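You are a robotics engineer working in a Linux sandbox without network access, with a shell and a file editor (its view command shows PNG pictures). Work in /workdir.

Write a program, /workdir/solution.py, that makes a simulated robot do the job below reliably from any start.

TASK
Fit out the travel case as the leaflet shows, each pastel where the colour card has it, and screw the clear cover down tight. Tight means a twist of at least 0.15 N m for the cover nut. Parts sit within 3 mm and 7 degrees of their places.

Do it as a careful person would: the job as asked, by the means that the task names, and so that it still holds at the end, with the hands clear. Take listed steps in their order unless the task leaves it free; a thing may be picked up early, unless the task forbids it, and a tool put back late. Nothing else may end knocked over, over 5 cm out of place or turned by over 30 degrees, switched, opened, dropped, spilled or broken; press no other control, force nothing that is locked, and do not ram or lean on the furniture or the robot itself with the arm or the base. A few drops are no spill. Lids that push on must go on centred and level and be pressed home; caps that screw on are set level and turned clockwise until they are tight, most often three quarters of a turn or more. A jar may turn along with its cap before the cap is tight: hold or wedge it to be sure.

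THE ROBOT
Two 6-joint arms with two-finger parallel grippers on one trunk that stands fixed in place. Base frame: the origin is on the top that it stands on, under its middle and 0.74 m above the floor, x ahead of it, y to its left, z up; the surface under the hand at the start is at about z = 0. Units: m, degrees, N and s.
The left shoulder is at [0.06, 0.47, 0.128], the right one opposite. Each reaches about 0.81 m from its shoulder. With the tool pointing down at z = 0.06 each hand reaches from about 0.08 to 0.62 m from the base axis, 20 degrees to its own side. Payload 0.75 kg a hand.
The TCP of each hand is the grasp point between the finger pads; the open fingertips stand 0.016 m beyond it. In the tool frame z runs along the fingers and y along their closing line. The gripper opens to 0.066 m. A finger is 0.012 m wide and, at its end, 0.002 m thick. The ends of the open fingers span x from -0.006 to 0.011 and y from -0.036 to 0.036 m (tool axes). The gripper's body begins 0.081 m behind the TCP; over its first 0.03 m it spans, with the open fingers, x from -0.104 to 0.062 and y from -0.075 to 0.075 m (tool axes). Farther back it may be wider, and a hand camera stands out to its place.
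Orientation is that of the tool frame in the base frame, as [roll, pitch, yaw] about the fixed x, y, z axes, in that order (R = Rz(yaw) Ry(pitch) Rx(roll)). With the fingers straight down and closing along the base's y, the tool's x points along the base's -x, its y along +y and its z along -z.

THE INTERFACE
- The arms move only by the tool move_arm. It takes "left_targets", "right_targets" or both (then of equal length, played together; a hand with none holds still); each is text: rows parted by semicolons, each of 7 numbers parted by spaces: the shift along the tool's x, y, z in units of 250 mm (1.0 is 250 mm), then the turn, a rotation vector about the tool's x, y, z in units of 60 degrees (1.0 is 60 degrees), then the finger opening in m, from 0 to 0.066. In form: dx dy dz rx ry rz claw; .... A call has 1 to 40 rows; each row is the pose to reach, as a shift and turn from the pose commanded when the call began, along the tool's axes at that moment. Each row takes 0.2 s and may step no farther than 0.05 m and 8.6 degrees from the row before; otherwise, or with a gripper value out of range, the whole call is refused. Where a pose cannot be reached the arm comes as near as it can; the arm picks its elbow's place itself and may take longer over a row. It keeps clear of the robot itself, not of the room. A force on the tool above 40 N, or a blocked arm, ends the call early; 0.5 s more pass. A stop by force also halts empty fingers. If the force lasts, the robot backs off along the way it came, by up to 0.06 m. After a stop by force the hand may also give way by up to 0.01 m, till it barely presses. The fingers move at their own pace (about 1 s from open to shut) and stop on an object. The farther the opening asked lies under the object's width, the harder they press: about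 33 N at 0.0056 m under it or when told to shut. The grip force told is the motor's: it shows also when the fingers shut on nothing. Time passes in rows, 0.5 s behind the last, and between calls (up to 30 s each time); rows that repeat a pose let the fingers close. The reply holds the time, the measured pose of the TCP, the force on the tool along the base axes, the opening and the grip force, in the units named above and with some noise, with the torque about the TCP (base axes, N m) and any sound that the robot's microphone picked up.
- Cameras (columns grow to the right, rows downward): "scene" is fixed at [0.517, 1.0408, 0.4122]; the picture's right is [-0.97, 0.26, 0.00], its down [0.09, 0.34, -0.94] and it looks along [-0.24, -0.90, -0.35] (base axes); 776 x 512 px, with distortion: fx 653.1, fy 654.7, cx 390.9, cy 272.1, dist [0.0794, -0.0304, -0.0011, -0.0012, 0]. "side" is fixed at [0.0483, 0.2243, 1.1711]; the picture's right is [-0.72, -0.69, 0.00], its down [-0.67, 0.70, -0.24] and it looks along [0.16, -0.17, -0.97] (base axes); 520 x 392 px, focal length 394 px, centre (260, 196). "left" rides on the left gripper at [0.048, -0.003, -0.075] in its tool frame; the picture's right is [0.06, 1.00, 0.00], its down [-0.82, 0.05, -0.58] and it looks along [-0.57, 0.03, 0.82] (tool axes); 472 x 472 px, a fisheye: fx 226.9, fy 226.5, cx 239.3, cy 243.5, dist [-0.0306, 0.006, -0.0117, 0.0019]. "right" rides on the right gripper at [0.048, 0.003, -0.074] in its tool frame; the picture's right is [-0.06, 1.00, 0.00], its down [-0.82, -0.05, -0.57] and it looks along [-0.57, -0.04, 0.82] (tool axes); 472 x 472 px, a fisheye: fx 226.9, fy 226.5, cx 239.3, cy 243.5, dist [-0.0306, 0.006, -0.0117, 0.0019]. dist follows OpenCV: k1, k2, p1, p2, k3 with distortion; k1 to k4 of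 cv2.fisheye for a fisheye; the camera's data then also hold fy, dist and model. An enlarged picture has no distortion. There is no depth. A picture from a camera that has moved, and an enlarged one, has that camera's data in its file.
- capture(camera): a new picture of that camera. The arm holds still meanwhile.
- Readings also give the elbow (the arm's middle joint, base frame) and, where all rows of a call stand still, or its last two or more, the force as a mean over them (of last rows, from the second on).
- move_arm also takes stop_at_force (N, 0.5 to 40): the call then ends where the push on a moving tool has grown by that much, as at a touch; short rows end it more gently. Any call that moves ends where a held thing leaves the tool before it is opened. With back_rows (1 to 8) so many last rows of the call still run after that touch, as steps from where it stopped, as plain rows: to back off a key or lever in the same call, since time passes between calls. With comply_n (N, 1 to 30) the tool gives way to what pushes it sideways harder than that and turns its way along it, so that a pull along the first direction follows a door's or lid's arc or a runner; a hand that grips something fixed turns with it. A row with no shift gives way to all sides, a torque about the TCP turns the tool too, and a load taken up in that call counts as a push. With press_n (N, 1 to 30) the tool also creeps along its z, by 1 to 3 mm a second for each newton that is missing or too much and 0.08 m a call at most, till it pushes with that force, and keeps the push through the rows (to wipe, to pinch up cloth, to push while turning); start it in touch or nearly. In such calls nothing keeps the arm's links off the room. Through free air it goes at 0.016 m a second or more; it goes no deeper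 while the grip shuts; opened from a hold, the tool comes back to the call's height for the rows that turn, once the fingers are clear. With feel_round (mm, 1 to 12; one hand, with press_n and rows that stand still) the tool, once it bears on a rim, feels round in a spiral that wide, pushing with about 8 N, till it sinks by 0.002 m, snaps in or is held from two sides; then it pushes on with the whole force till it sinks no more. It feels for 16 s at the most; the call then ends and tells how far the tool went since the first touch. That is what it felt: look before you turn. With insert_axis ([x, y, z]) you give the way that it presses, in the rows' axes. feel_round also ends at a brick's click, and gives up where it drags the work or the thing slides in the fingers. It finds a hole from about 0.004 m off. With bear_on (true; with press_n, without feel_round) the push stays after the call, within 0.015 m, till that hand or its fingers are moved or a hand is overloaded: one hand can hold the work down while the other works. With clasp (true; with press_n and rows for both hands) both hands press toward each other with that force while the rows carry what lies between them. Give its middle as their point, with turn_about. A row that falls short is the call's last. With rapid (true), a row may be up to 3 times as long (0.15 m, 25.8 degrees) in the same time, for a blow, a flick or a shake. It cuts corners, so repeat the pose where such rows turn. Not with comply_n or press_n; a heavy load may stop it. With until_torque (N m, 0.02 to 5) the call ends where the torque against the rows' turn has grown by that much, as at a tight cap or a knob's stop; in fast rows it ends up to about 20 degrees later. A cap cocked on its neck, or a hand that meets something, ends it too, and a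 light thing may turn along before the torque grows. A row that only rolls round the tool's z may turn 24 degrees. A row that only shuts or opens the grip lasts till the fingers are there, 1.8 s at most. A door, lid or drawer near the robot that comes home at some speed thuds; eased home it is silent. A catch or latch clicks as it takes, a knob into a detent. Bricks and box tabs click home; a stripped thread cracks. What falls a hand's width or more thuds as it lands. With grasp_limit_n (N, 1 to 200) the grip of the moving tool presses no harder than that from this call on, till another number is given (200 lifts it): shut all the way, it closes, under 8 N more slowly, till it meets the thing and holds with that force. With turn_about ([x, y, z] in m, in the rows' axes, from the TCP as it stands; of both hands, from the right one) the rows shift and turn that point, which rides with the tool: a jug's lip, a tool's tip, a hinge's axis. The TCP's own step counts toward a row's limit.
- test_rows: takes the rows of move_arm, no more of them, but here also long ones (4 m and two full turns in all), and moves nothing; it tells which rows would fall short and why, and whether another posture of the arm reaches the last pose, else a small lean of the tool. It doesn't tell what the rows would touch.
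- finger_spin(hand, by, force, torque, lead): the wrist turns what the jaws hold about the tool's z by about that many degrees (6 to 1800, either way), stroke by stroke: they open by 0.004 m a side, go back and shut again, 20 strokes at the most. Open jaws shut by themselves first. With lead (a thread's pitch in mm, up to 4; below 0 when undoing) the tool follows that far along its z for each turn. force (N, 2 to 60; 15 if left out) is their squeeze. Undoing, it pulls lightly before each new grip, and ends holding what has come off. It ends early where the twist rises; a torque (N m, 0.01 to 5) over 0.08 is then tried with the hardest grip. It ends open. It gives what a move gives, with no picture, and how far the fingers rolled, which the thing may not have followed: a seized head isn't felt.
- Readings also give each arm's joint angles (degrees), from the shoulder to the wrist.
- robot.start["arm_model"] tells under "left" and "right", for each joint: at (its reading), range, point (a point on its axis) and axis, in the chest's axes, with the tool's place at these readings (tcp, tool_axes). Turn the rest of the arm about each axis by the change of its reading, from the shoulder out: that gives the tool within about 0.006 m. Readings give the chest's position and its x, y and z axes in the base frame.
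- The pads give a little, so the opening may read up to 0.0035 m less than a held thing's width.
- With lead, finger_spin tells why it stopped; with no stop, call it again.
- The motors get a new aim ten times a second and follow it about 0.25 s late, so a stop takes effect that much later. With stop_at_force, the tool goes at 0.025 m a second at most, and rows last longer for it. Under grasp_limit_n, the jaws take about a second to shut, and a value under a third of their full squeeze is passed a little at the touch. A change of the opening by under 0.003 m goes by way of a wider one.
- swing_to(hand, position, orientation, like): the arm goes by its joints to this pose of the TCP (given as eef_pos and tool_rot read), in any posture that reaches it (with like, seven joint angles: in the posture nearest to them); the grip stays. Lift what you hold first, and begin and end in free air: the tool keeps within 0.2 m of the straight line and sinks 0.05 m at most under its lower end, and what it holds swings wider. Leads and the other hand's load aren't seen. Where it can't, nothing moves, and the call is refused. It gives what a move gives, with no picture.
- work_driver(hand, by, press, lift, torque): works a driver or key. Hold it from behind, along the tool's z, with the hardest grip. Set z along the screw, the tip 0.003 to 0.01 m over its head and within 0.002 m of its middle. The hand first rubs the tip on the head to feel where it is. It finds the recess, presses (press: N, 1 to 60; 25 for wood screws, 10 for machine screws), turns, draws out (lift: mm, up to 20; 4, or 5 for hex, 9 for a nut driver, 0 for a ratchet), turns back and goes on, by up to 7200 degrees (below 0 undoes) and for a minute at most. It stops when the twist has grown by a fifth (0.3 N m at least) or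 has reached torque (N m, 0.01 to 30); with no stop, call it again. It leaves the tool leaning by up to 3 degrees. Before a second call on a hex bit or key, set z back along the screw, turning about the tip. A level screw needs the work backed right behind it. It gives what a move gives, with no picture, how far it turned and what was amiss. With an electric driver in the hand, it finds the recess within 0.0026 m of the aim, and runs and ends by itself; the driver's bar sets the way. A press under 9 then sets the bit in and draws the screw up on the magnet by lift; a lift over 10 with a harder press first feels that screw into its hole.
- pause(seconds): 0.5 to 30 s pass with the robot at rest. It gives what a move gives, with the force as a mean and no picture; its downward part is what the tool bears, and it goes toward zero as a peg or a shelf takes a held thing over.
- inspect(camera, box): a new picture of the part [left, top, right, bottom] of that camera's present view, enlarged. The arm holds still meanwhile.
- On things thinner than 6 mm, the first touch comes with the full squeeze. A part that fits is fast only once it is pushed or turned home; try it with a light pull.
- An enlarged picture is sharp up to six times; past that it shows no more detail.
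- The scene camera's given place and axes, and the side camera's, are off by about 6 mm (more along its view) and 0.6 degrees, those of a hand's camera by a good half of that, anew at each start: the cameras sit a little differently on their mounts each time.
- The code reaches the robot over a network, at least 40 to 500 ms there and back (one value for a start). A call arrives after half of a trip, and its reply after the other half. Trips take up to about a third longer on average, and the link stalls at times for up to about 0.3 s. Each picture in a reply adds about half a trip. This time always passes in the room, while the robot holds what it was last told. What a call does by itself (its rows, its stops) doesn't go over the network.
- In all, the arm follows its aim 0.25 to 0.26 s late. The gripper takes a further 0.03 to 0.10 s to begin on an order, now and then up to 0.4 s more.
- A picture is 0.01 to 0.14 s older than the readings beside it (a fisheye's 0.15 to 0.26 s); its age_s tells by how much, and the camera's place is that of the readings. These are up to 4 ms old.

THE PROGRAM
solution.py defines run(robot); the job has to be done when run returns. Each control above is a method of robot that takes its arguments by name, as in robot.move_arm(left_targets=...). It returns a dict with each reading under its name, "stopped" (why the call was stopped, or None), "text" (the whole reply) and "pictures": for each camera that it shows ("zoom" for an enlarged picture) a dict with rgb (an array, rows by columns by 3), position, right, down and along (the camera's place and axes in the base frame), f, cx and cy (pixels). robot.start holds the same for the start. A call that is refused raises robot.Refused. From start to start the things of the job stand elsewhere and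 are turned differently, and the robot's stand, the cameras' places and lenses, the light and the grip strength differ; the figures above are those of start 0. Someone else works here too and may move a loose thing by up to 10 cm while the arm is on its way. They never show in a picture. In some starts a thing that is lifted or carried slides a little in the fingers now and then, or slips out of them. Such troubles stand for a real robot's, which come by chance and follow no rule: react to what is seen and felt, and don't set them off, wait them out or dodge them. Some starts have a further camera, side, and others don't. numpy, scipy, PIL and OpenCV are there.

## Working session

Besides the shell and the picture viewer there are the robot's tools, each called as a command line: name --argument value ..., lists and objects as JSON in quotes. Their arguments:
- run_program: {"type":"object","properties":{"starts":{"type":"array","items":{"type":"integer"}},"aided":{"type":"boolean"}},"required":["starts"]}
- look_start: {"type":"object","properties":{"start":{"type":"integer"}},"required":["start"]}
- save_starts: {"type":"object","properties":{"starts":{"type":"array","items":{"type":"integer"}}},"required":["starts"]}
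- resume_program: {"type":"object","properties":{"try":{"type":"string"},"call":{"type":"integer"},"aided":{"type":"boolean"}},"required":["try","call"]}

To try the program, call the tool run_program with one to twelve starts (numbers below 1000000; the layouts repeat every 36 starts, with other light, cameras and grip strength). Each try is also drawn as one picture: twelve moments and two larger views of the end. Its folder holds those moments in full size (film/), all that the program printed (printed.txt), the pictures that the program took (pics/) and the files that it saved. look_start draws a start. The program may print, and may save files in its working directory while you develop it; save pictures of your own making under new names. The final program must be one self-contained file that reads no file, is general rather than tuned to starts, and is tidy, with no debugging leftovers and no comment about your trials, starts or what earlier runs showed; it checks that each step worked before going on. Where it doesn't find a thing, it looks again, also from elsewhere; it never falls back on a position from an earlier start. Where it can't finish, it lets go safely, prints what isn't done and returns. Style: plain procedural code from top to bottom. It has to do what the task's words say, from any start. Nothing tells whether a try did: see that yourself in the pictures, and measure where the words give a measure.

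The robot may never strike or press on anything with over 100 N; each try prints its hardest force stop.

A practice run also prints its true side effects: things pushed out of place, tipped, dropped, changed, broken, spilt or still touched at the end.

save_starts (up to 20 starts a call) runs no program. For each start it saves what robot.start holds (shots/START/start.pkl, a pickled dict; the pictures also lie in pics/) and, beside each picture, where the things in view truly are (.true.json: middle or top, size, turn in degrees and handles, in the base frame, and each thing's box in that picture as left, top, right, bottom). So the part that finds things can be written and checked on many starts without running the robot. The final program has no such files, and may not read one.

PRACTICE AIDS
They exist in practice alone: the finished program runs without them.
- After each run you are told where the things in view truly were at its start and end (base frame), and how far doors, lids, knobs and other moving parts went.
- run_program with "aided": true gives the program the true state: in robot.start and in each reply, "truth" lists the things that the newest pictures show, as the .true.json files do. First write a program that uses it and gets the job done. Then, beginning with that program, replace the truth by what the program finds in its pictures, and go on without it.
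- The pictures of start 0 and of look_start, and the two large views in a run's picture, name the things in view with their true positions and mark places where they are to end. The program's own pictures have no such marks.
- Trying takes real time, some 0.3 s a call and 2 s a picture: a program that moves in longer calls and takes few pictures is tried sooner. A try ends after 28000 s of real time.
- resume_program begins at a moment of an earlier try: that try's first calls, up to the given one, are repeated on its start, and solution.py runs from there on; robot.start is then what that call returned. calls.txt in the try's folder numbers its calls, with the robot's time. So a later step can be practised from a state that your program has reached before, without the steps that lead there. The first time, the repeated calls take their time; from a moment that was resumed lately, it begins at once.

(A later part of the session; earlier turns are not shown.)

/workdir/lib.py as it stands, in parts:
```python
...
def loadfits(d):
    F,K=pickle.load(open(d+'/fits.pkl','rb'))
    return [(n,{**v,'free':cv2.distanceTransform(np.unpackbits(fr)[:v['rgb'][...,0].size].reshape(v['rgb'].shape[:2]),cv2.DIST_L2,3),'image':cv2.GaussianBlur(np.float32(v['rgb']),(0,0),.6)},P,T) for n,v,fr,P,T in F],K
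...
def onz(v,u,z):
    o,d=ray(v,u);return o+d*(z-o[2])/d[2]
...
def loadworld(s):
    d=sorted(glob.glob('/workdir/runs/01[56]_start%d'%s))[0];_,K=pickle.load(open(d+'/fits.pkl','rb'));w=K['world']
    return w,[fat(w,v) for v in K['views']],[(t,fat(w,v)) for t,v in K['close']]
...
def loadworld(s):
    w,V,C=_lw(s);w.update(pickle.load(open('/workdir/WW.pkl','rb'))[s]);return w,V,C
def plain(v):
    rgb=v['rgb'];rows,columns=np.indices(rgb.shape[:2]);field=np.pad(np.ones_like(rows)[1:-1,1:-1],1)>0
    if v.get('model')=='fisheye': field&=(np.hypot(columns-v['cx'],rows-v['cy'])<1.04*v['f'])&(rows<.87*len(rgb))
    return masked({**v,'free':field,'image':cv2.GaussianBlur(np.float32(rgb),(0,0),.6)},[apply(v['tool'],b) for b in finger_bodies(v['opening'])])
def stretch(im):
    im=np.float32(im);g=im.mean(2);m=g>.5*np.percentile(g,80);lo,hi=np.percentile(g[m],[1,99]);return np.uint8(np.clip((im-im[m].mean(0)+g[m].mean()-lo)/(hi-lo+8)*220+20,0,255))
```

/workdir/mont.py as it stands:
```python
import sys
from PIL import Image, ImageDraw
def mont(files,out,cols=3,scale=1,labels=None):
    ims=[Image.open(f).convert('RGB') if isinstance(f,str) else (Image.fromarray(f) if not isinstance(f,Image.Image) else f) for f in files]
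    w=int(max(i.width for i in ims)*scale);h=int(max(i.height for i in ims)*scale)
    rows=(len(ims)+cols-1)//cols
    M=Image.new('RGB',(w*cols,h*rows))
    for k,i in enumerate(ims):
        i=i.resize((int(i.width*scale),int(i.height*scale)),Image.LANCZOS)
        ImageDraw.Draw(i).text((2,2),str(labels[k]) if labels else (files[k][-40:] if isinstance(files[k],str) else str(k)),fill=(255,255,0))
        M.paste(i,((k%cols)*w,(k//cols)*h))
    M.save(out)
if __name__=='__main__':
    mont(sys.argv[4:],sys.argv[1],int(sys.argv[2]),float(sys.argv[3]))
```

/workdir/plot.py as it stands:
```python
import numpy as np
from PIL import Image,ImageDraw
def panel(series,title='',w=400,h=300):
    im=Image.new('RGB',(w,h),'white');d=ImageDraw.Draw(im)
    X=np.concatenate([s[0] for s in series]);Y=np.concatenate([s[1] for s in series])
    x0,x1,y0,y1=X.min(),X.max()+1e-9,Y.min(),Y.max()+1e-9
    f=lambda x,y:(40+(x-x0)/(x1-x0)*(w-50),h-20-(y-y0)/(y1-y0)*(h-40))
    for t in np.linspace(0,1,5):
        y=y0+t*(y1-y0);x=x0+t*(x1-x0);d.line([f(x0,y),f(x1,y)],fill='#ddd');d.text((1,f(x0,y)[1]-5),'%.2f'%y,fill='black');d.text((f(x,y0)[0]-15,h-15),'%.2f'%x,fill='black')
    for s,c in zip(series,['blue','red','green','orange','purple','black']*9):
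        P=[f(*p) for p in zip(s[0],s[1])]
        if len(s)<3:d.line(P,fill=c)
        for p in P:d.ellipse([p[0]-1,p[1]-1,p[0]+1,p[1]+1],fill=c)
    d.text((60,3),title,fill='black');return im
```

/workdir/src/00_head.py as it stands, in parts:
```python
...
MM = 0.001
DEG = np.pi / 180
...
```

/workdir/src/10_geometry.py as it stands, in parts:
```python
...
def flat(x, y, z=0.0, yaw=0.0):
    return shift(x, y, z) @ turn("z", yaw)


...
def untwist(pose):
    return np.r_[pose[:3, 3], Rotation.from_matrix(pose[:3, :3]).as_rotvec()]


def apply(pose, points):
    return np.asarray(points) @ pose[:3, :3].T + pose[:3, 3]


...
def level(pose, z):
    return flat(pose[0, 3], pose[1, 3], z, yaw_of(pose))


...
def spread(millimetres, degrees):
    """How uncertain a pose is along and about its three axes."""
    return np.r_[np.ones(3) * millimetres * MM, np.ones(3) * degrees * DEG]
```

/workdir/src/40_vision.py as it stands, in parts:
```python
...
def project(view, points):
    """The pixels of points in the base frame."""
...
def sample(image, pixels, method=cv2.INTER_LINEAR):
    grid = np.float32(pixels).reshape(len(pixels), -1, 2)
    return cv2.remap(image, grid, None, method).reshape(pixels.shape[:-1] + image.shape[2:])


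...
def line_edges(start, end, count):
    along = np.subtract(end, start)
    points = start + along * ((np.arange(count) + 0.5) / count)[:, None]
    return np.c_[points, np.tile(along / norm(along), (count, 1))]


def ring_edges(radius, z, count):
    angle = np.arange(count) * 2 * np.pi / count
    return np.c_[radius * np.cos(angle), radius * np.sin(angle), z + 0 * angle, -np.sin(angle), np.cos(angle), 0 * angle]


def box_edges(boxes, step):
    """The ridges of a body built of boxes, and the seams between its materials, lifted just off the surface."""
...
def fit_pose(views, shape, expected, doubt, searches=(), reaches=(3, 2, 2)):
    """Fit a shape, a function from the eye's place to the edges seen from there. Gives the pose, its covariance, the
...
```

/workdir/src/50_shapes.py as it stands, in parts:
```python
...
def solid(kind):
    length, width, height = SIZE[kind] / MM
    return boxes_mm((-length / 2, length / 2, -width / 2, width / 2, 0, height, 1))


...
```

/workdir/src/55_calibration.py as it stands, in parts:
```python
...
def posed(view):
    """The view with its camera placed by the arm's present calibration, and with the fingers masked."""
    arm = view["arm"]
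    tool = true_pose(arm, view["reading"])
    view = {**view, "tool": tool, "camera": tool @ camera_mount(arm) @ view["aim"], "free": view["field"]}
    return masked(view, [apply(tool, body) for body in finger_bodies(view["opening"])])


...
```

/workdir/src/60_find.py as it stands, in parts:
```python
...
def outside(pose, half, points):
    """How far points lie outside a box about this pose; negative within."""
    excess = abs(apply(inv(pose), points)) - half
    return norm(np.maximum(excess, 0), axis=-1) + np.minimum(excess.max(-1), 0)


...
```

View /workdir/v/a.png

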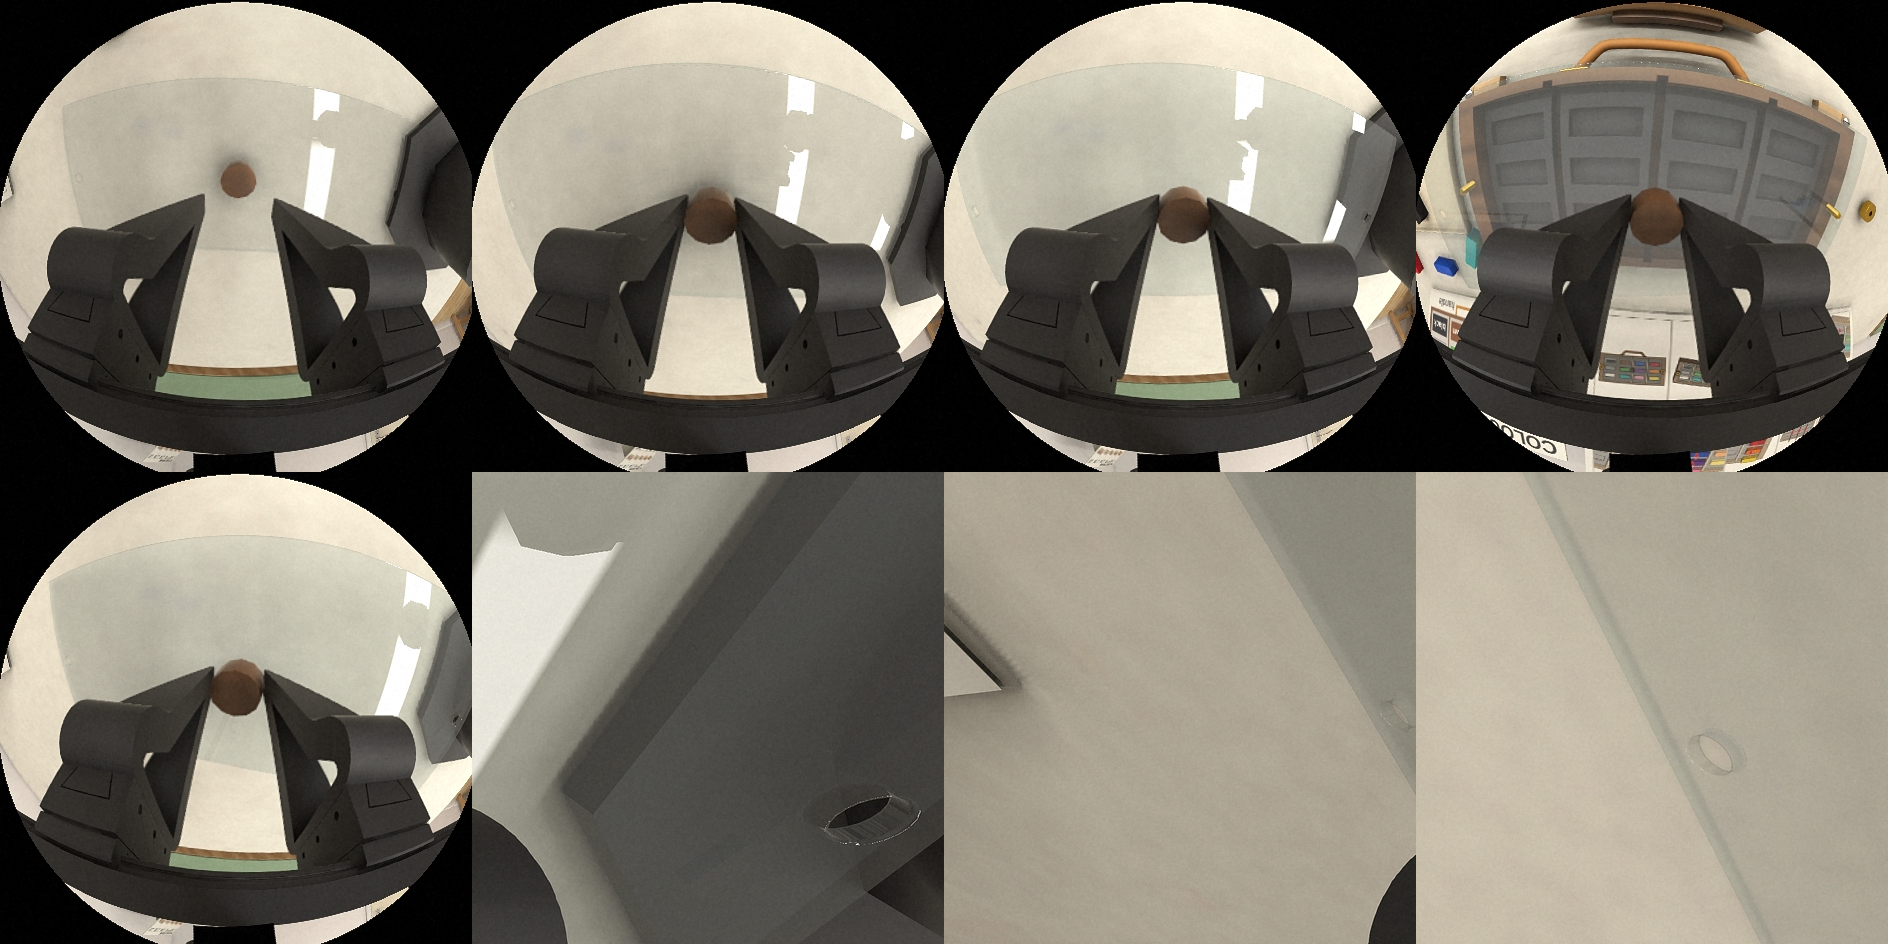

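```bash
cd /workdir && python3 - <<'E'
from lib import *
for s in (0,5,18,24,31):
  L=pickle.load(open('runs/019_start%d/log.pkl'%s,'rb'));print(s)
  g=[i for i,(n,k,r) in enumerate(L) if 'grasp_limit_n' in k][0]
  for i,(n,k,r) in enumerate(L):
    if g<=i<=g+19 and not isinstance(r,str):
        t=[x for x in r.get('truth',[]) if 'cover' in x['name']]
        if n=='move_arm' and i-g in(0,5,11): print(' ',i,r['left_eef_pos'],r['left_tool_rot'],r['left_force'],r['left_torque'],r['left_grip_width'])
        elif n=='capture' and k['camera']=='left': print(' ',i,[(x['centre'],x['yaw'],x['tilt']) for x in t])
F,K=loadfits('runs/019_start3')
v=plain(K['cov'][0][2][0])
for u in ((388,220),(392,165),(405,138),(440,105),(420,200)): print(u,onz(v,u,0)*1e3,onz(v,u,.01)*1e3)
import json
for s in range(36):
    t={}
    for f in glob.glob('shots/%d/pics/*.true.json'%s):
        j=json.load(open(f))
        for x in (j if isinstance(j,list) else j.get('things',[])):
            if 'cover' in x['name']: t=x
    c=t['centre'];T=flat(c[0],c[1],0,t['yaw']*DEG)
    print(s,c[:2],t['yaw'],round(float(outside(T,[.1475,.0685,9],[.06,.47,0]))*1e3),end=' | ')
E
```

```text
0
  63 [0.2974, 0.4574, 0.0218] [-178.3, -2.4, -173.4] [-0.4, 2.2, 5.0] [-0.08, 0.01, -0.02] 0.0221
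  64 [([0.294, 0.459, 0.011], -86.0, 0)]
  68 [0.2901, 0.4574, 0.0589] [-178.5, -4.2, -173.4] [-0.6, 0.6, -5.6] [-0.03, -0.08, -0.04] 0.0221
  70 [([0.285, 0.46, 0.046], -85.0, 2)]
  74 [0.2846, 0.4574, 0.0868] [-178.8, -6.2, -173.4] [0.2, 0.9, -5.7] [-0.04, -0.06, -0.04] 0.0221
  76 [([0.386, 0.1, 0.069], -91.0, 1)]
5
  62 [0.343, 0.3928, 0.0226] [179.0, 2.7, 93.3] [4.4, -1.2, 4.8] [0.07, 0.26, -0.08] 0.0221
  63 [([0.344, 0.398, 0.011], 0.0, 0)]
  67 [0.3352, 0.3944, 0.0566] [-179.3, 2.3, 93.1] [0.5, 0.2, -5.7] [-0.04, -0.06, -0.03] 0.0221
  69 [([0.336, 0.401, 0.045], 0.0, 2)]
  73 [0.3296, 0.3952, 0.0825] [-177.4, 1.9, 93.0] [-0.6, 0.8, -5.9] [-0.05, -0.07, -0.01] 0.0221
  75 [([0.384, 0.103, 0.064], 90.0, 1)]
18
  62 [0.3004, 0.4528, 0.0226] [179.3, -0.2, -148.1] [-1.1, -1.4, 4.0] [-0.07, -0.19, 0.01] 0.0221
  63 [([0.298, 0.45, 0.011], -57.0, 0)]
  67 [0.294, 0.4537, 0.0581] [178.3, -1.4, -148.2] [-0.6, -0.4, -4.1] [-0.01, -0.09, 0.05] 0.0221
  69 [([0.291, 0.451, 0.045], -57.0, 1)]
  73 [0.288, 0.4547, 0.0864] [177.2, -2.8, -148.3] [0.7, 0.5, -5.1] [-0.05, -0.11, -0.13] 0.0221
  75 [([0.383, 0.102, 0.062], -93.0, 4)]
24
  62 [0.3219, 0.4623, 0.0221] [178.8, -1.2, 125.9] [0.5, -0.3, 5.4] [0.05, 0.07, 0.01] 0.0221
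  63 [([0.32, 0.465, 0.011], 36.0, 0)]
  67 [0.3141, 0.4626, 0.0563] [-179.9, -2.2, 125.8] [0.4, 0.6, -7.9] [0.06, -0.44, 0.01] 0.0223
  69 [([0.311, 0.464, 0.045], 36.0, 3)]
  73 [0.3073, 0.4635, 0.083] [-178.6, -3.7, 125.9] [-0.5, -1.0, -10.1] [0.25, -0.82, 0.07] 0.0233
  75 [([0.384, 0.103, 0.066], 86.0, 14)]
31
  63 [0.2707, 0.4887, 0.0206] [178.7, -1.4, -168.2] [-0.9, 1.2, 4.2] [-0.09, 0.03, -0.04] 0.0221
  64 [([0.267, 0.487, 0.011], 104.0, 0)]
  68 [0.2641, 0.4886, 0.0586] [178.4, -3.0, -168.1] [0.2, 0.6, -5.4] [0.05, -0.02, 0.01] 0.0221
  70 [([0.26, 0.486, 0.048], 104.0, 2)]
  74 [0.2579, 0.488, 0.0875] [178.1, -4.7, -168.0] [-0.5, -0.2, -5.0] [-0.01, -0.05, 0.02] 0.0221
  76 [([0.336, 0.15, 0.068], 90.0, 1)]
(388, 220) [156.36 512.72   0.  ] [165.26 507.41  10.  ]
(392, 165) [169.38 459.74   0.  ] [177.46 457.79  10.  ]
(405, 138) [159.83 433.02   0.  ] [168.51 432.76  10.  ]
(440, 105) [114.62 385.38   0.  ] [126.17 388.15  10.  ]
(420, 200) [119.95 487.58   0.  ] [131.16 483.87  10.  ]
0 [0.294, 0.458] -86.0 164 | 1 [0.342, 0.371] 0.0 138 | 2 [0.326, 0.388] -169.0 116 | 3 [0.299, 0.473] 177.0 91 | 4 [0.276, 0.482] -2.0 68 | 5 [0.344, 0.398] 0.0 137 | 6 [0.268, 0.294] 168.0 111 | 7 [0.31, 0.458] 119.0 144 | 8 [0.373, 0.46] 114.0 213 | 9 [0.32, 0.363] -172.0 120 | 10 [0.239, 0.473] -110.0 99 | 11 [0.302, 0.505] -21.0 83 | 12 [0.292, 0.37] -175.0 91 | 13 [0.371, 0.482] -100.0 236 | 14 [0.388, 0.466] 97.0 257 | 15 [0.37, 0.478] 169.0 155 | 16 [0.324, 0.479] 24.0 102 | 17 [0.339, 0.476] 106.0 201 | 18 [0.298, 0.45] -57.0 120 | 19 [0.356, 0.457] -93.0 228 | 20 [0.363, 0.428] -118.0 219 | 21 [0.324, 0.407] 11.0 109 | 22 [0.326, 0.532] -87.0 200 | 23 [0.368, 0.463] -149.0 148 | 24 [0.32, 0.465] 36.0 107 | 25 [0.251, 0.533] -67.0 132 | 26 [0.278, 0.46] 6.0 68 | 27 [0.383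, 0.448] -97.0 255 | 28 [0.283, 0.451] -159.0 61 | 29 [0.375, 0.459] -122.0 205 | 30 [0.297, 0.437] 159.0 86 | 31 [0.267, 0.488] 104.0 137 | 32 [0.215, 0.496] -86.0 88 | 33 [0.324, 0.432] -159.0 105 | 34 [0.229, 0.443] 98.0 95 | 35 [0.339, 0.46] -99.0 209 | 
```

```bash
cd /workdir
python3 - <<'E'
from lib import *
I=[];T=[]
for s,t in ((0,'gripped'),(0,'hover'),(5,'hover'),(31,'hover'),(18,'hover'),(24,'hover')):
    F,K=loadfits('runs/019_start%d'%s)
    C={t:(p,Z) for t,p,Z in K['cov']}
    p,Z=C[t];v=plain(Z[3]);im=np.uint8(255*(v['rgb']/255)**.6)
    for r,z in ((12,22),):
        for u in project(v,apply(p,ring_edges(r*MM,z*MM,12)[:,:3])): cv2.circle(im,(int(u[0]+.5),int(u[1]+.5)),1,(0,255,0),-1)
    I.append(im);T.append('%d %s'%(s,t))
w,V,C=loadworld(0)
for v in V:
    v=posed(v);P=np.array([.294,.458,.012]);u=project(v,P);e=v['camera'][:3,3]-P
    if sample(v['free'],u[None])[0]>5 and norm(e[:2])>.5*e[2] and len(I)<7: I.append(cv2.resize(cv2.getRectSubPix(v['rgb'],(40,40),tuple(map(float,u))),(472,472),interpolation=cv2.INTER_CUBIC));T.append(str(e))
im=cv2.imread('shots/0/pics/000_scene.png')[...,::-1];I.append(cv2.resize(im[390:430,427:467],(472,472),interpolation=cv2.INTER_CUBIC));T.append('scene')
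mont(I,'v/a.png',4,1,T)
E
```

```text
(no output)
```

View /workdir/v/a.png

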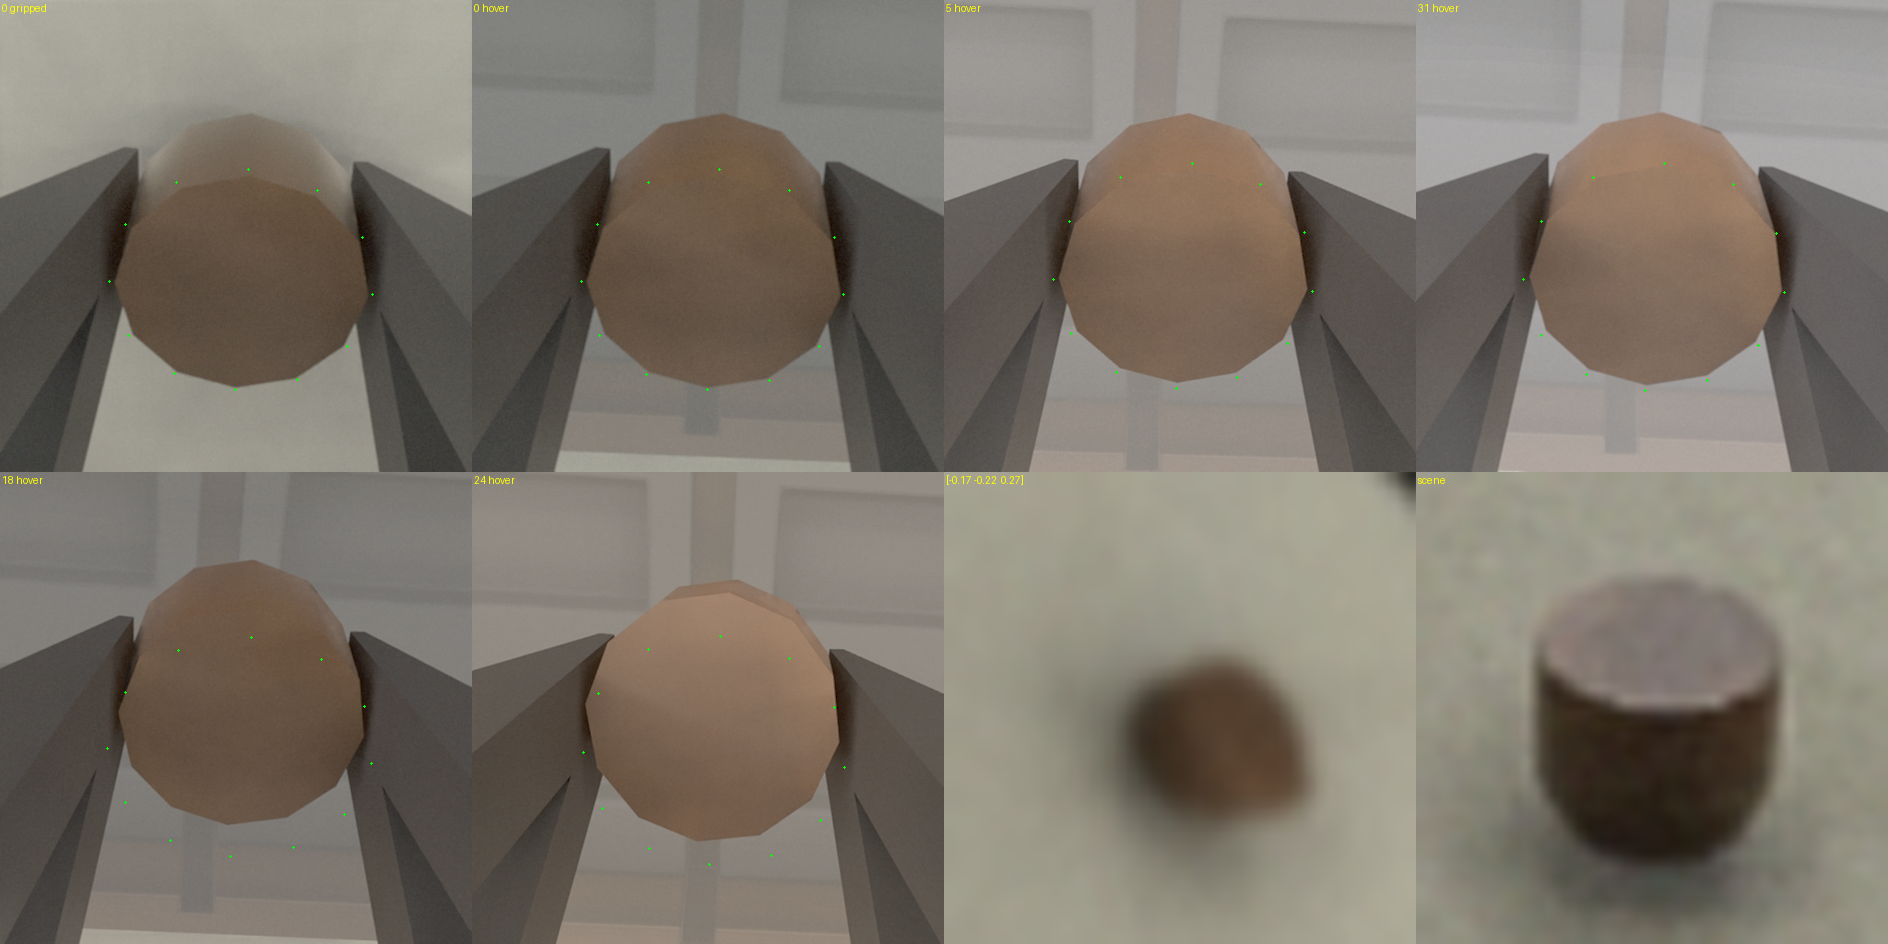

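```bash
cd /workdir && cat > t7.py <<'E'
from lib import *
def prism(radius,foot,top,n=12):
    low,high=(ring_edges(radius,z,n)[:,:3] for z in (foot,top))
    def edges(eye):
        middles=(low+np.roll(low,1,0))[:,:2]/2
        facing=((eye[:2]-middles)*middles).sum(1)>0
        lines=[(high[k-1],high[k]) for k in range(n)]+[(low[k-1],low[k]) for k in range(n) if facing[k]]
        lines+=[(low[k-1],high[k-1]) for k in range(n) if facing[k]!=facing[k-1]]
        return np.concatenate([line_edges(*l,6) for l in lines])
    return edges
D=[]
for s in (0,3,5,18,24,31):
    F,K=loadfits('runs/019_start%d'%s)
    D+=[(s,t,p,[plain(z) for z in Z]) for t,p,Z in K['cov']]
if __name__=='__main__':
  for r,f in ((11.4,7.5),(11.4,7),(11.4,8),(11.4,9),(11.2,8),(11.6,8)):
    R=[]
    for s,t,p,Z in D:
        if t=='gripped':
            fit=fit_pose([Z[3]],prism(r*MM,f*MM,.022),p,spread(2,2),(24,6));T=fit['pose'];R.append([T[2,3]*1e3,*(untwist(inv(level(T,0))@T)*U)[3:5],fit['share']])
    print(r,f,np.mean(R,0),np.std(R,0))
E
python3 t7.py
```

```text
11.4 7.5 [ 0.72 -0.52 -0.09  0.69] [0.66 0.59 0.26 0.06]
11.4 7 [ 1.02 -0.04 -0.11  0.71] [0.39 0.13 0.13 0.04]
11.4 8 [ 0.51 -0.91 -0.07  0.75] [0.43 0.51 0.19 0.05]
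11.4 9 [ 0.97 -0.11  0.01  0.94] [0.4  0.16 0.11 0.03]
11.2 8 [ 1.82 -0.89 -0.13  0.71] [0.41 0.51 0.2  0.05]
11.6 8 [-0.75 -0.85 -0.07  0.8 ] [0.5  0.21 0.11 0.04]
```

```bash
cd /workdir && python3 - <<'E'
from t7 import *
for r,f in ((11.5,8.7),(11.5,9),(11.5,9.3)):
    R=[]
    for s,t,p,Z in D:
        if t=='gripped':
            fit=fit_pose([Z[3]],prism(r*MM,f*MM,.022),p,spread(2,2),(24,6));T=fit['pose'];R.append([T[2,3]*1e3,*(untwist(inv(level(T,0))@T)*U)[3:5],fit['share']])
    print(r,f,np.mean(R,0),np.std(R,0))
sh=prism(11.5*MM,9*MM,.022);I=[];L=[]
for s,t,p,Z in D:
    if t in('knob',):continue
    fit=fit_pose([Z[3]],sh,p,spread(2,4),(40,12,4));T=fit['pose']
    print(s,t,round(fit['share'],2),untwist(inv(p)@T)*U,np.sqrt(np.diag(fit['covariance']))*U)
    if t in('before','gripped','hover'):
        v=Z[1];im=stretch(v['rgb'])
        P=np.r_[ring_edges(4*MM,0,16)[:,:3],ring_edges(4*MM,3*MM,16)[:,:3]]+[.1385,0,0];P=np.r_[P,box_edges(solid('cover'),2*MM)[:,:3]]
        c=project(v,apply(T,[.1385,0,0]))
        for u in project(v,apply(T,P)): cv2.circle(im,(int(u[0]+.5),int(u[1]+.5)),0,(255,0,0),-1)
        I.append(cv2.resize(cv2.getRectSubPix(im,(150,150),(int(c[0])+.5,int(c[1])+.5)),(300,300)));L.append('%d %s'%(s,t))
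mont(I,'v/a.png',6,1,L)
E
```

```text
11.5 8.7 [ 0.22 -0.3  -0.    0.93] [0.44 0.17 0.11 0.02]
11.5 9 [0.41 0.02 0.01 0.95] [0.42 0.15 0.11 0.03]
11.5 9.3 [0.6  0.36 0.02 0.94] [0.4  0.14 0.1  0.03]
0 before 0.86 [ 0.01  0.28  1.2  -0.03  0.07 -0.24] [0.09 0.1  0.14 0.21 0.25 0.38]
0 gripped 0.91 [ 0.08  0.06  0.39 -0.07 -0.01 -0.32] [0.08 0.09 0.09 0.17 0.27 0.47]
0 lifted 0.99 [ 0.05 -0.02  0.33 -0.47  0.12 -0.28] [0.07 0.07 0.08 0.14 0.22 0.41]
0 hover 0.82 [ 0.06 -0.03  0.39 -0.55  0.16 -0.44] [0.1  0.1  0.09 0.38 0.36 0.54]
0 back 0.98 [ 0.04 -0.    0.34 -0.42  0.12 -0.35] [0.07 0.07 0.09 0.14 0.25 0.42]
3 before 0.93 [-0.02 -0.15  0.04  0.11 -0.15  0.36] [0.05 0.06 0.13 0.18 0.16 0.33]
3 gripped 0.96 [ 0.06 -0.38 -0.46  0.03  0.21  0.26] [0.06 0.08 0.1  0.15 0.21 0.42]
3 lifted 1.0 [-0.89 -0.4  -1.19  0.08  4.32  0.25] [0.06 0.07 0.09 0.13 0.19 0.39]
3 hover 0.92 [-1.25 -0.25  0.5   1.13  5.87 -0.13] [0.07 0.07 0.09 0.2  0.21 0.43]
3 back 0.99 [  2.91  -0.27  -0.45   1.33 -12.49   1.2 ] [0.07 0.07 0.09 0.13 0.18 0.39]
5 before 0.9 [ 0.18 -0.07  0.16 -0.21  0.08 -0.11] [0.06 0.09 0.12 0.22 0.18 0.37]
5 gripped 0.97 [ 0.09 -0.12 -0.29 -0.01 -0.07  0.25] [0.07 0.08 0.09 0.16 0.24 0.46]
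5 lifted 1.0 [ 0.06 -0.14 -0.33 -0.08 -0.17  0.3 ] [0.06 0.06 0.08 0.13 0.2  0.4 ]
5 hover 0.84 [ 0.1  -0.09 -0.28 -0.17 -0.24  0.27] [0.09 0.08 0.09 0.29 0.34 0.53]
5 back 1.0 [ 0.05  0.01 -0.34 -0.05 -0.12  0.26] [0.06 0.06 0.08 0.13 0.2  0.4 ]
18 before 0.9 [ 0.03 -0.09  0.3  -0.15 -0.    0.19] [0.08 0.09 0.12 0.19 0.22 0.36]
18 gripped 0.91 [ 0.03  0.23 -0.2  -0.43  0.21  0.03] [0.08 0.09 0.09 0.15 0.23 0.45]
18 lifted 0.99 [ 0.01  0.08 -0.21 -1.02  0.45  0.07] [0.06 0.06 0.08 0.13 0.2  0.4 ]
18 hover 0.79 [ 0.02 -0.59 -3.6  -4.4   0.13 -2.81] [0.08 0.09 0.1  0.43 0.31 0.48]
18 back 1.0 [ 0.02 -0.55 -3.66 -4.26  0.2  -2.83] [0.06 0.06 0.08 0.14 0.19 0.4 ]
24 before 0.97 [ 0.21  0.07  0.82 -0.04 -0.01 -0.27] [0.07 0.07 0.12 0.17 0.21 0.34]
24 gripped 0.95 [ 0.17  0.35  0.35 -0.24 -0.28 -0.63] [0.08 0.1  0.1  0.17 0.25 0.44]
24 lifted 1.0 [ 0.43 -0.55  0.26 -4.57 -1.73 -0.57] [0.06 0.05 0.08 0.13 0.21 0.39]
24 hover 0.69 [  0.79  -1.79  -0.31 -12.66  -3.47  -4.14] [0.09 0.11 0.29 0.74 0.33 0.5 ]
24 back 1.0 [-0.16  0.16  0.07 -4.14  0.84 -3.94] [0.06 0.05 0.08 0.13 0.2  0.39]
31 before 0.94 [ 0.06 -0.04  0.77 -0.1  -0.12 -0.19] [0.07 0.07 0.12 0.17 0.19 0.35]
31 gripped 0.98 [ 0.03  0.27  0.31 -0.42  0.14 -0.48] [0.07 0.08 0.09 0.15 0.23 0.43]
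31 lifted 0.99 [ 0.02  0.21  0.26 -0.75  0.22 -0.54] [0.07 0.06 0.08 0.13 0.21 0.39]
31 hover 0.87 [ 0.06  0.21  0.32 -0.83  0.13 -0.52] [0.08 0.07 0.08 0.24 0.31 0.5 ]
31 back 1.0 [ 0.02  0.22  0.27 -0.74  0.21 -0.57] [0.07 0.06 0.08 0.13 0.21 0.39]
```

View /workdir/v/a.png

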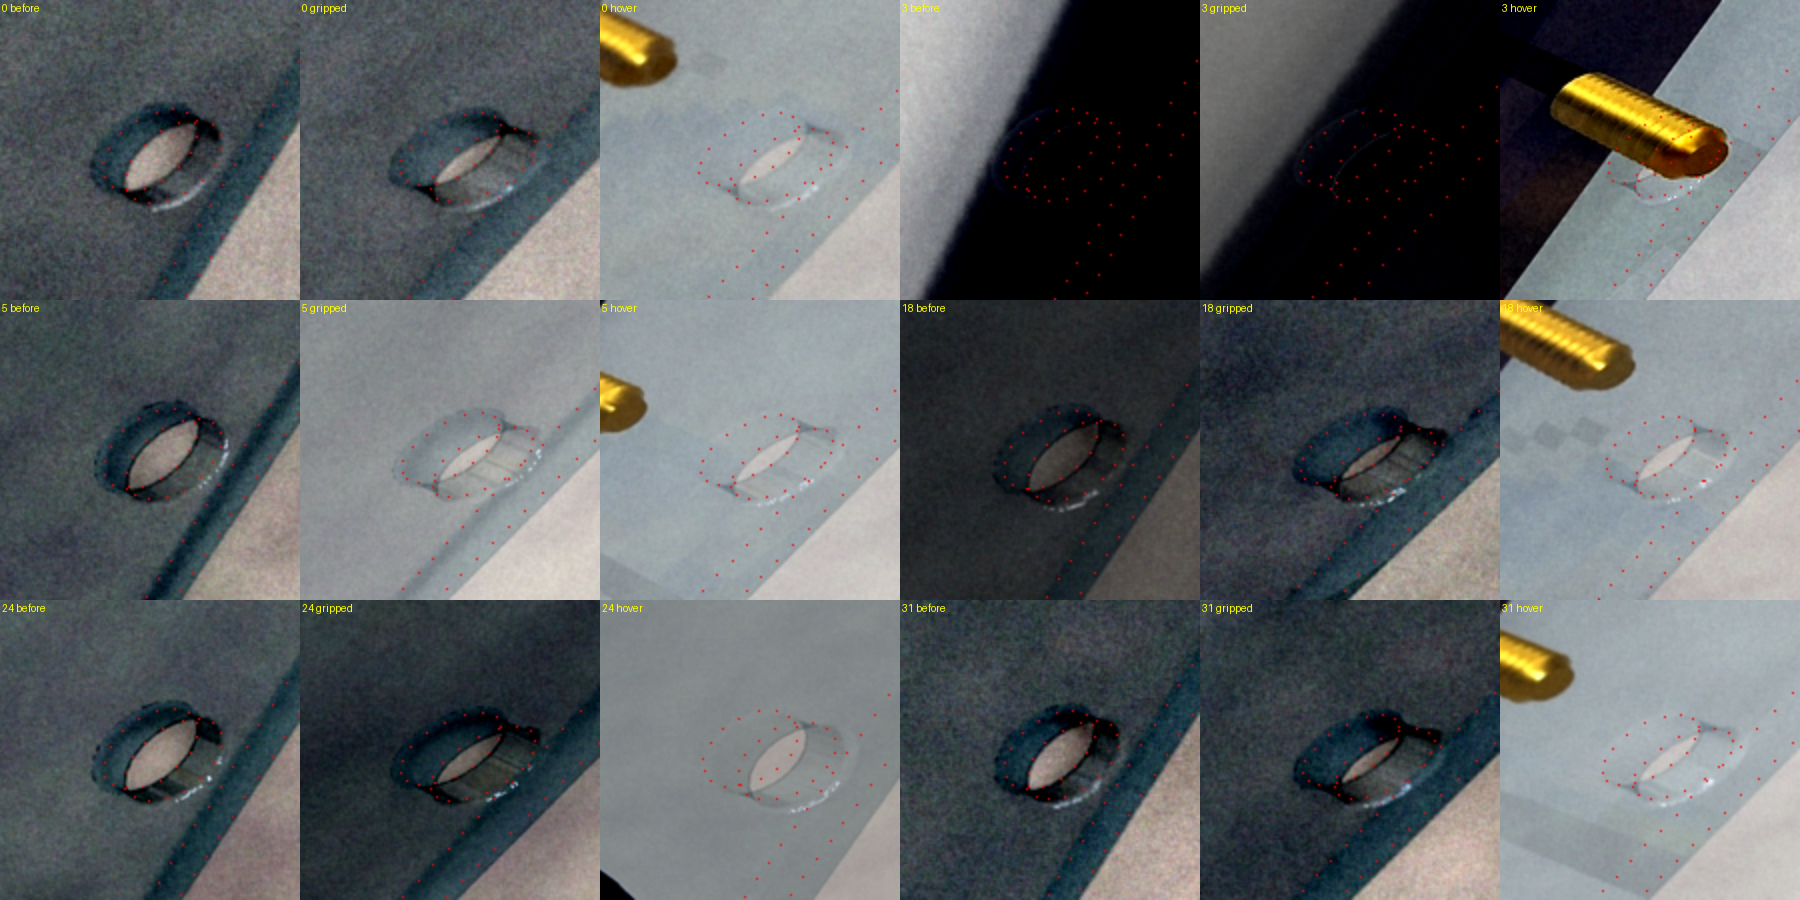

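```bash
cd /workdir
python3 - <<'E'
from lib import *
I=[];L=[]
F,K=loadfits('runs/018_start15')
for i,(n,v,P,T) in enumerate(F):
    if n in('held','seated') and (i>42 or i in(18,20,22,30)):
        im=np.uint8(255*(v['rgb']/255)**.7)
        for u in project(v,P): cv2.circle(im,(int(u[0]+.5),int(u[1]+.5)),1,(0,255,0),-1)
        I.append(im);L.append('%d %s'%(i,n))
mont(I,'v/a.png',4,1,L)
E
```

```text
(no output)
```

View /workdir/v/a.png

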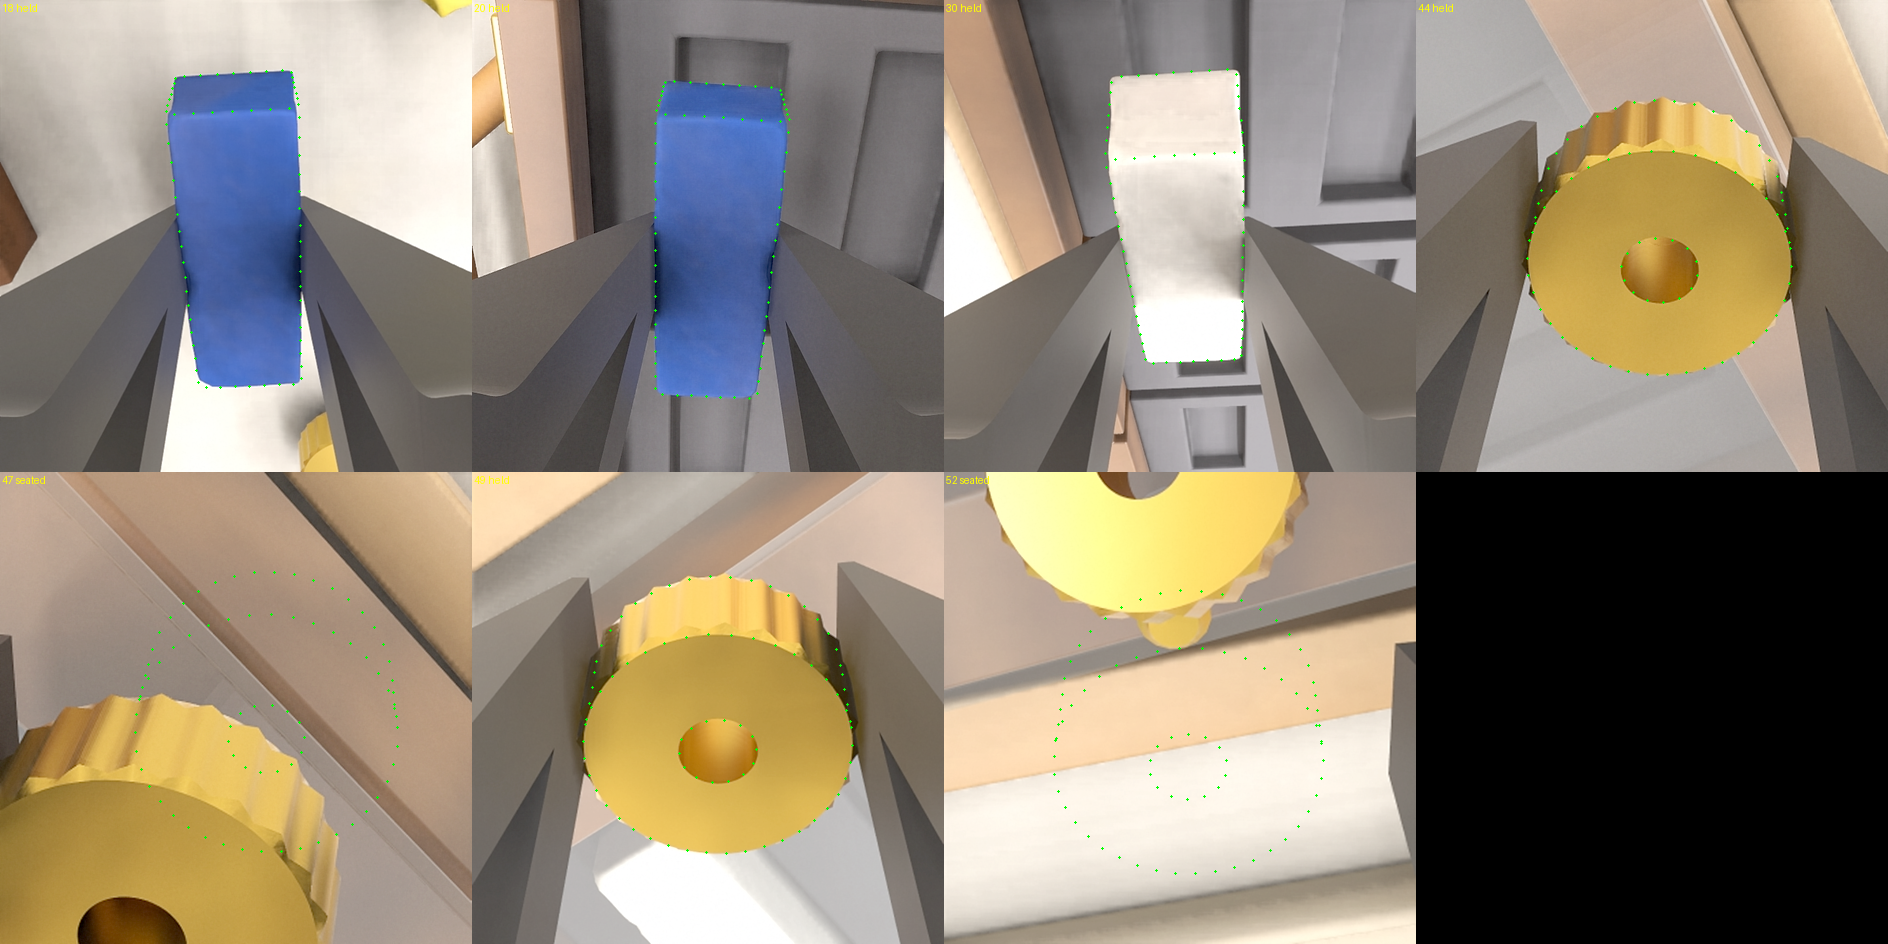

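```bash
cd /workdir && python3 - <<'E'
from lib import *
L=pickle.load(open('runs/018_start15/log.pkl','rb'))
for i in (268,269,270,271,272,303,304,305,306):
    n,k,r=L[i];h='left' if i<290 else 'right'
    print(i,n,r['t'],r[h+'_eef_pos'],r[h+'_joint angles'],r[h+'_grip_width'],r[h+'_force'],r.get(h+" joints allow a turn about the tool's z of"))
print(L[269][2]['text'][-200:]);print([k for k in L[269][2]])
print(L[0][2]['arm_model']['left'])
E
```

```text
268 move_arm 465.6 [0.3858, 0.2384, 0.0592] [36.2, 15.0, 0.0, 103.6, -1.9, 61.1, 5.6] 0.0231 [-1.2, 2.0, 8.3] [180.0, -170.0]
269 finger_spin 515.6 [0.3866, 0.2394, 0.0487] [35.2, 16.9, 0.0, 102.9, 0.0, 61.6, -10.5] 0.0231 [-3.3, 0.5, 1.4] None
270 move_arm 517.4 [0.3901, 0.2434, 0.049] [34.7, 16.9, 0.0, 102.9, -0.6, 61.3, -10.5] 0.0339 [-2.4, 3.0, -0.1] [160.0, -180.0]
271 move_arm 519.0 [0.3856, 0.2418, 0.0802] [35.3, 14.6, 0.0, 99.7, -0.4, 68.3, -10.5] 0.0339 [0.1, -1.5, -8.4] [160.0, -180.0]
272 swing_to 519.9 [0.3842, 0.2422, 0.0808] [35.3, 14.6, 0.0, 99.7, -0.4, 68.8, -10.5] 0.0339 [0.1, -0.5, -3.6] None
303 move_arm 572.3 [0.3895, -0.0481, 0.0554] [50.7, 44.1, 0.0, 55.1, 3.6, 84.4, -10.1] 0.0224 [1.7, -0.2, 4.2] [180.0, -160.0]
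304 finger_spin 608.9 [0.391, -0.034, 0.0531] [51.3, 47.2, 0.0, 49.6, 4.1, 86.4, 149.5] 0.0224 [2.2, 3.5, 0.3] None
305 move_arm 610.6 [0.3908, -0.0343, 0.0532] [51.3, 47.2, 0.0, 49.6, 4.1, 86.5, 150.1] 0.0333 [2.2, 2.6, 0.5] [20.0, -320.0]
306 move_arm 612.3 [0.3893, -0.0361, 0.0847] [51.3, 47.6, 0.0, 43.0, 4.1, 94.2, 150.1] 0.0333 [-0.5, -0.4, -2.8] [20.0, -320.0]
elbow: [0.0678, -0.47, 0.4341]
chest position: [0.0, -0.0001, 0.1279]
chest axes: [[1.0, 0.0, 0.0], [0.0, 1.0, 0.0], [0.0, 0.0, 1.0]]
fingers rolled: 160.0
strokes: 2
stopped: the grip shut on nothing
['stopped', 'text', 't', 'left_eef_pos', 'left_tool_rot', 'left_force', 'left_mean force', 'left_torque', 'left_grip_width', 'left_grasp_force', 'left_joint angles', 'left_elbow', 'right_eef_pos', 'right_tool_rot', 'right_force', 'right_mean force', 'right_torque', 'right_grip_width', 'right_grasp_force', 'right_joint angles', 'right_elbow', 'chest position', 'chest axes', 'fingers rolled', 'strokes', 'truth', 'pictures']
{'at': [60.73, 20.24, 0.0, 53.39, 0.02, 107.63, 60.4], 'range': [[-175.0, 175.0], [-104.0, 70.0], [0.0, 0.0], [2.0, 178.0], [-175.0, 175.0], [-105.0, 126.0], [-175.0, 175.0]], 'point': [[0.06, 0.47, -0.048], [0.06, 0.47, 0.0], [0.06, 0.47, 0.0], [0.1381, 0.3307, 0.2609], [0.2319, 0.1633, 0.3173], [0.2788, 0.0796, 0.3454], [0.2776, 0.0816, 0.2407]], 'axis': [[0.0, 0.0, -1.0], [0.8723, 0.4889, 0.0], [0.0, 0.0, 0.0], [0.8723, 0.4889, 0.0], [-0.4691, 0.837, -0.2818], [0.8724, 0.4888, -0.0003], [0.0111, -0.0191, 0.9998]], 'slides': [False, False, False, False, False, False, False], 'tcp': [0.2767, 0.0834, 0.1457], 'tool_axes': [[-0.9999, 0.005, 0.0104], [0.0052, 0.9998, 0.019], [-0.0103, 0.0191, -0.9998]]}
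```

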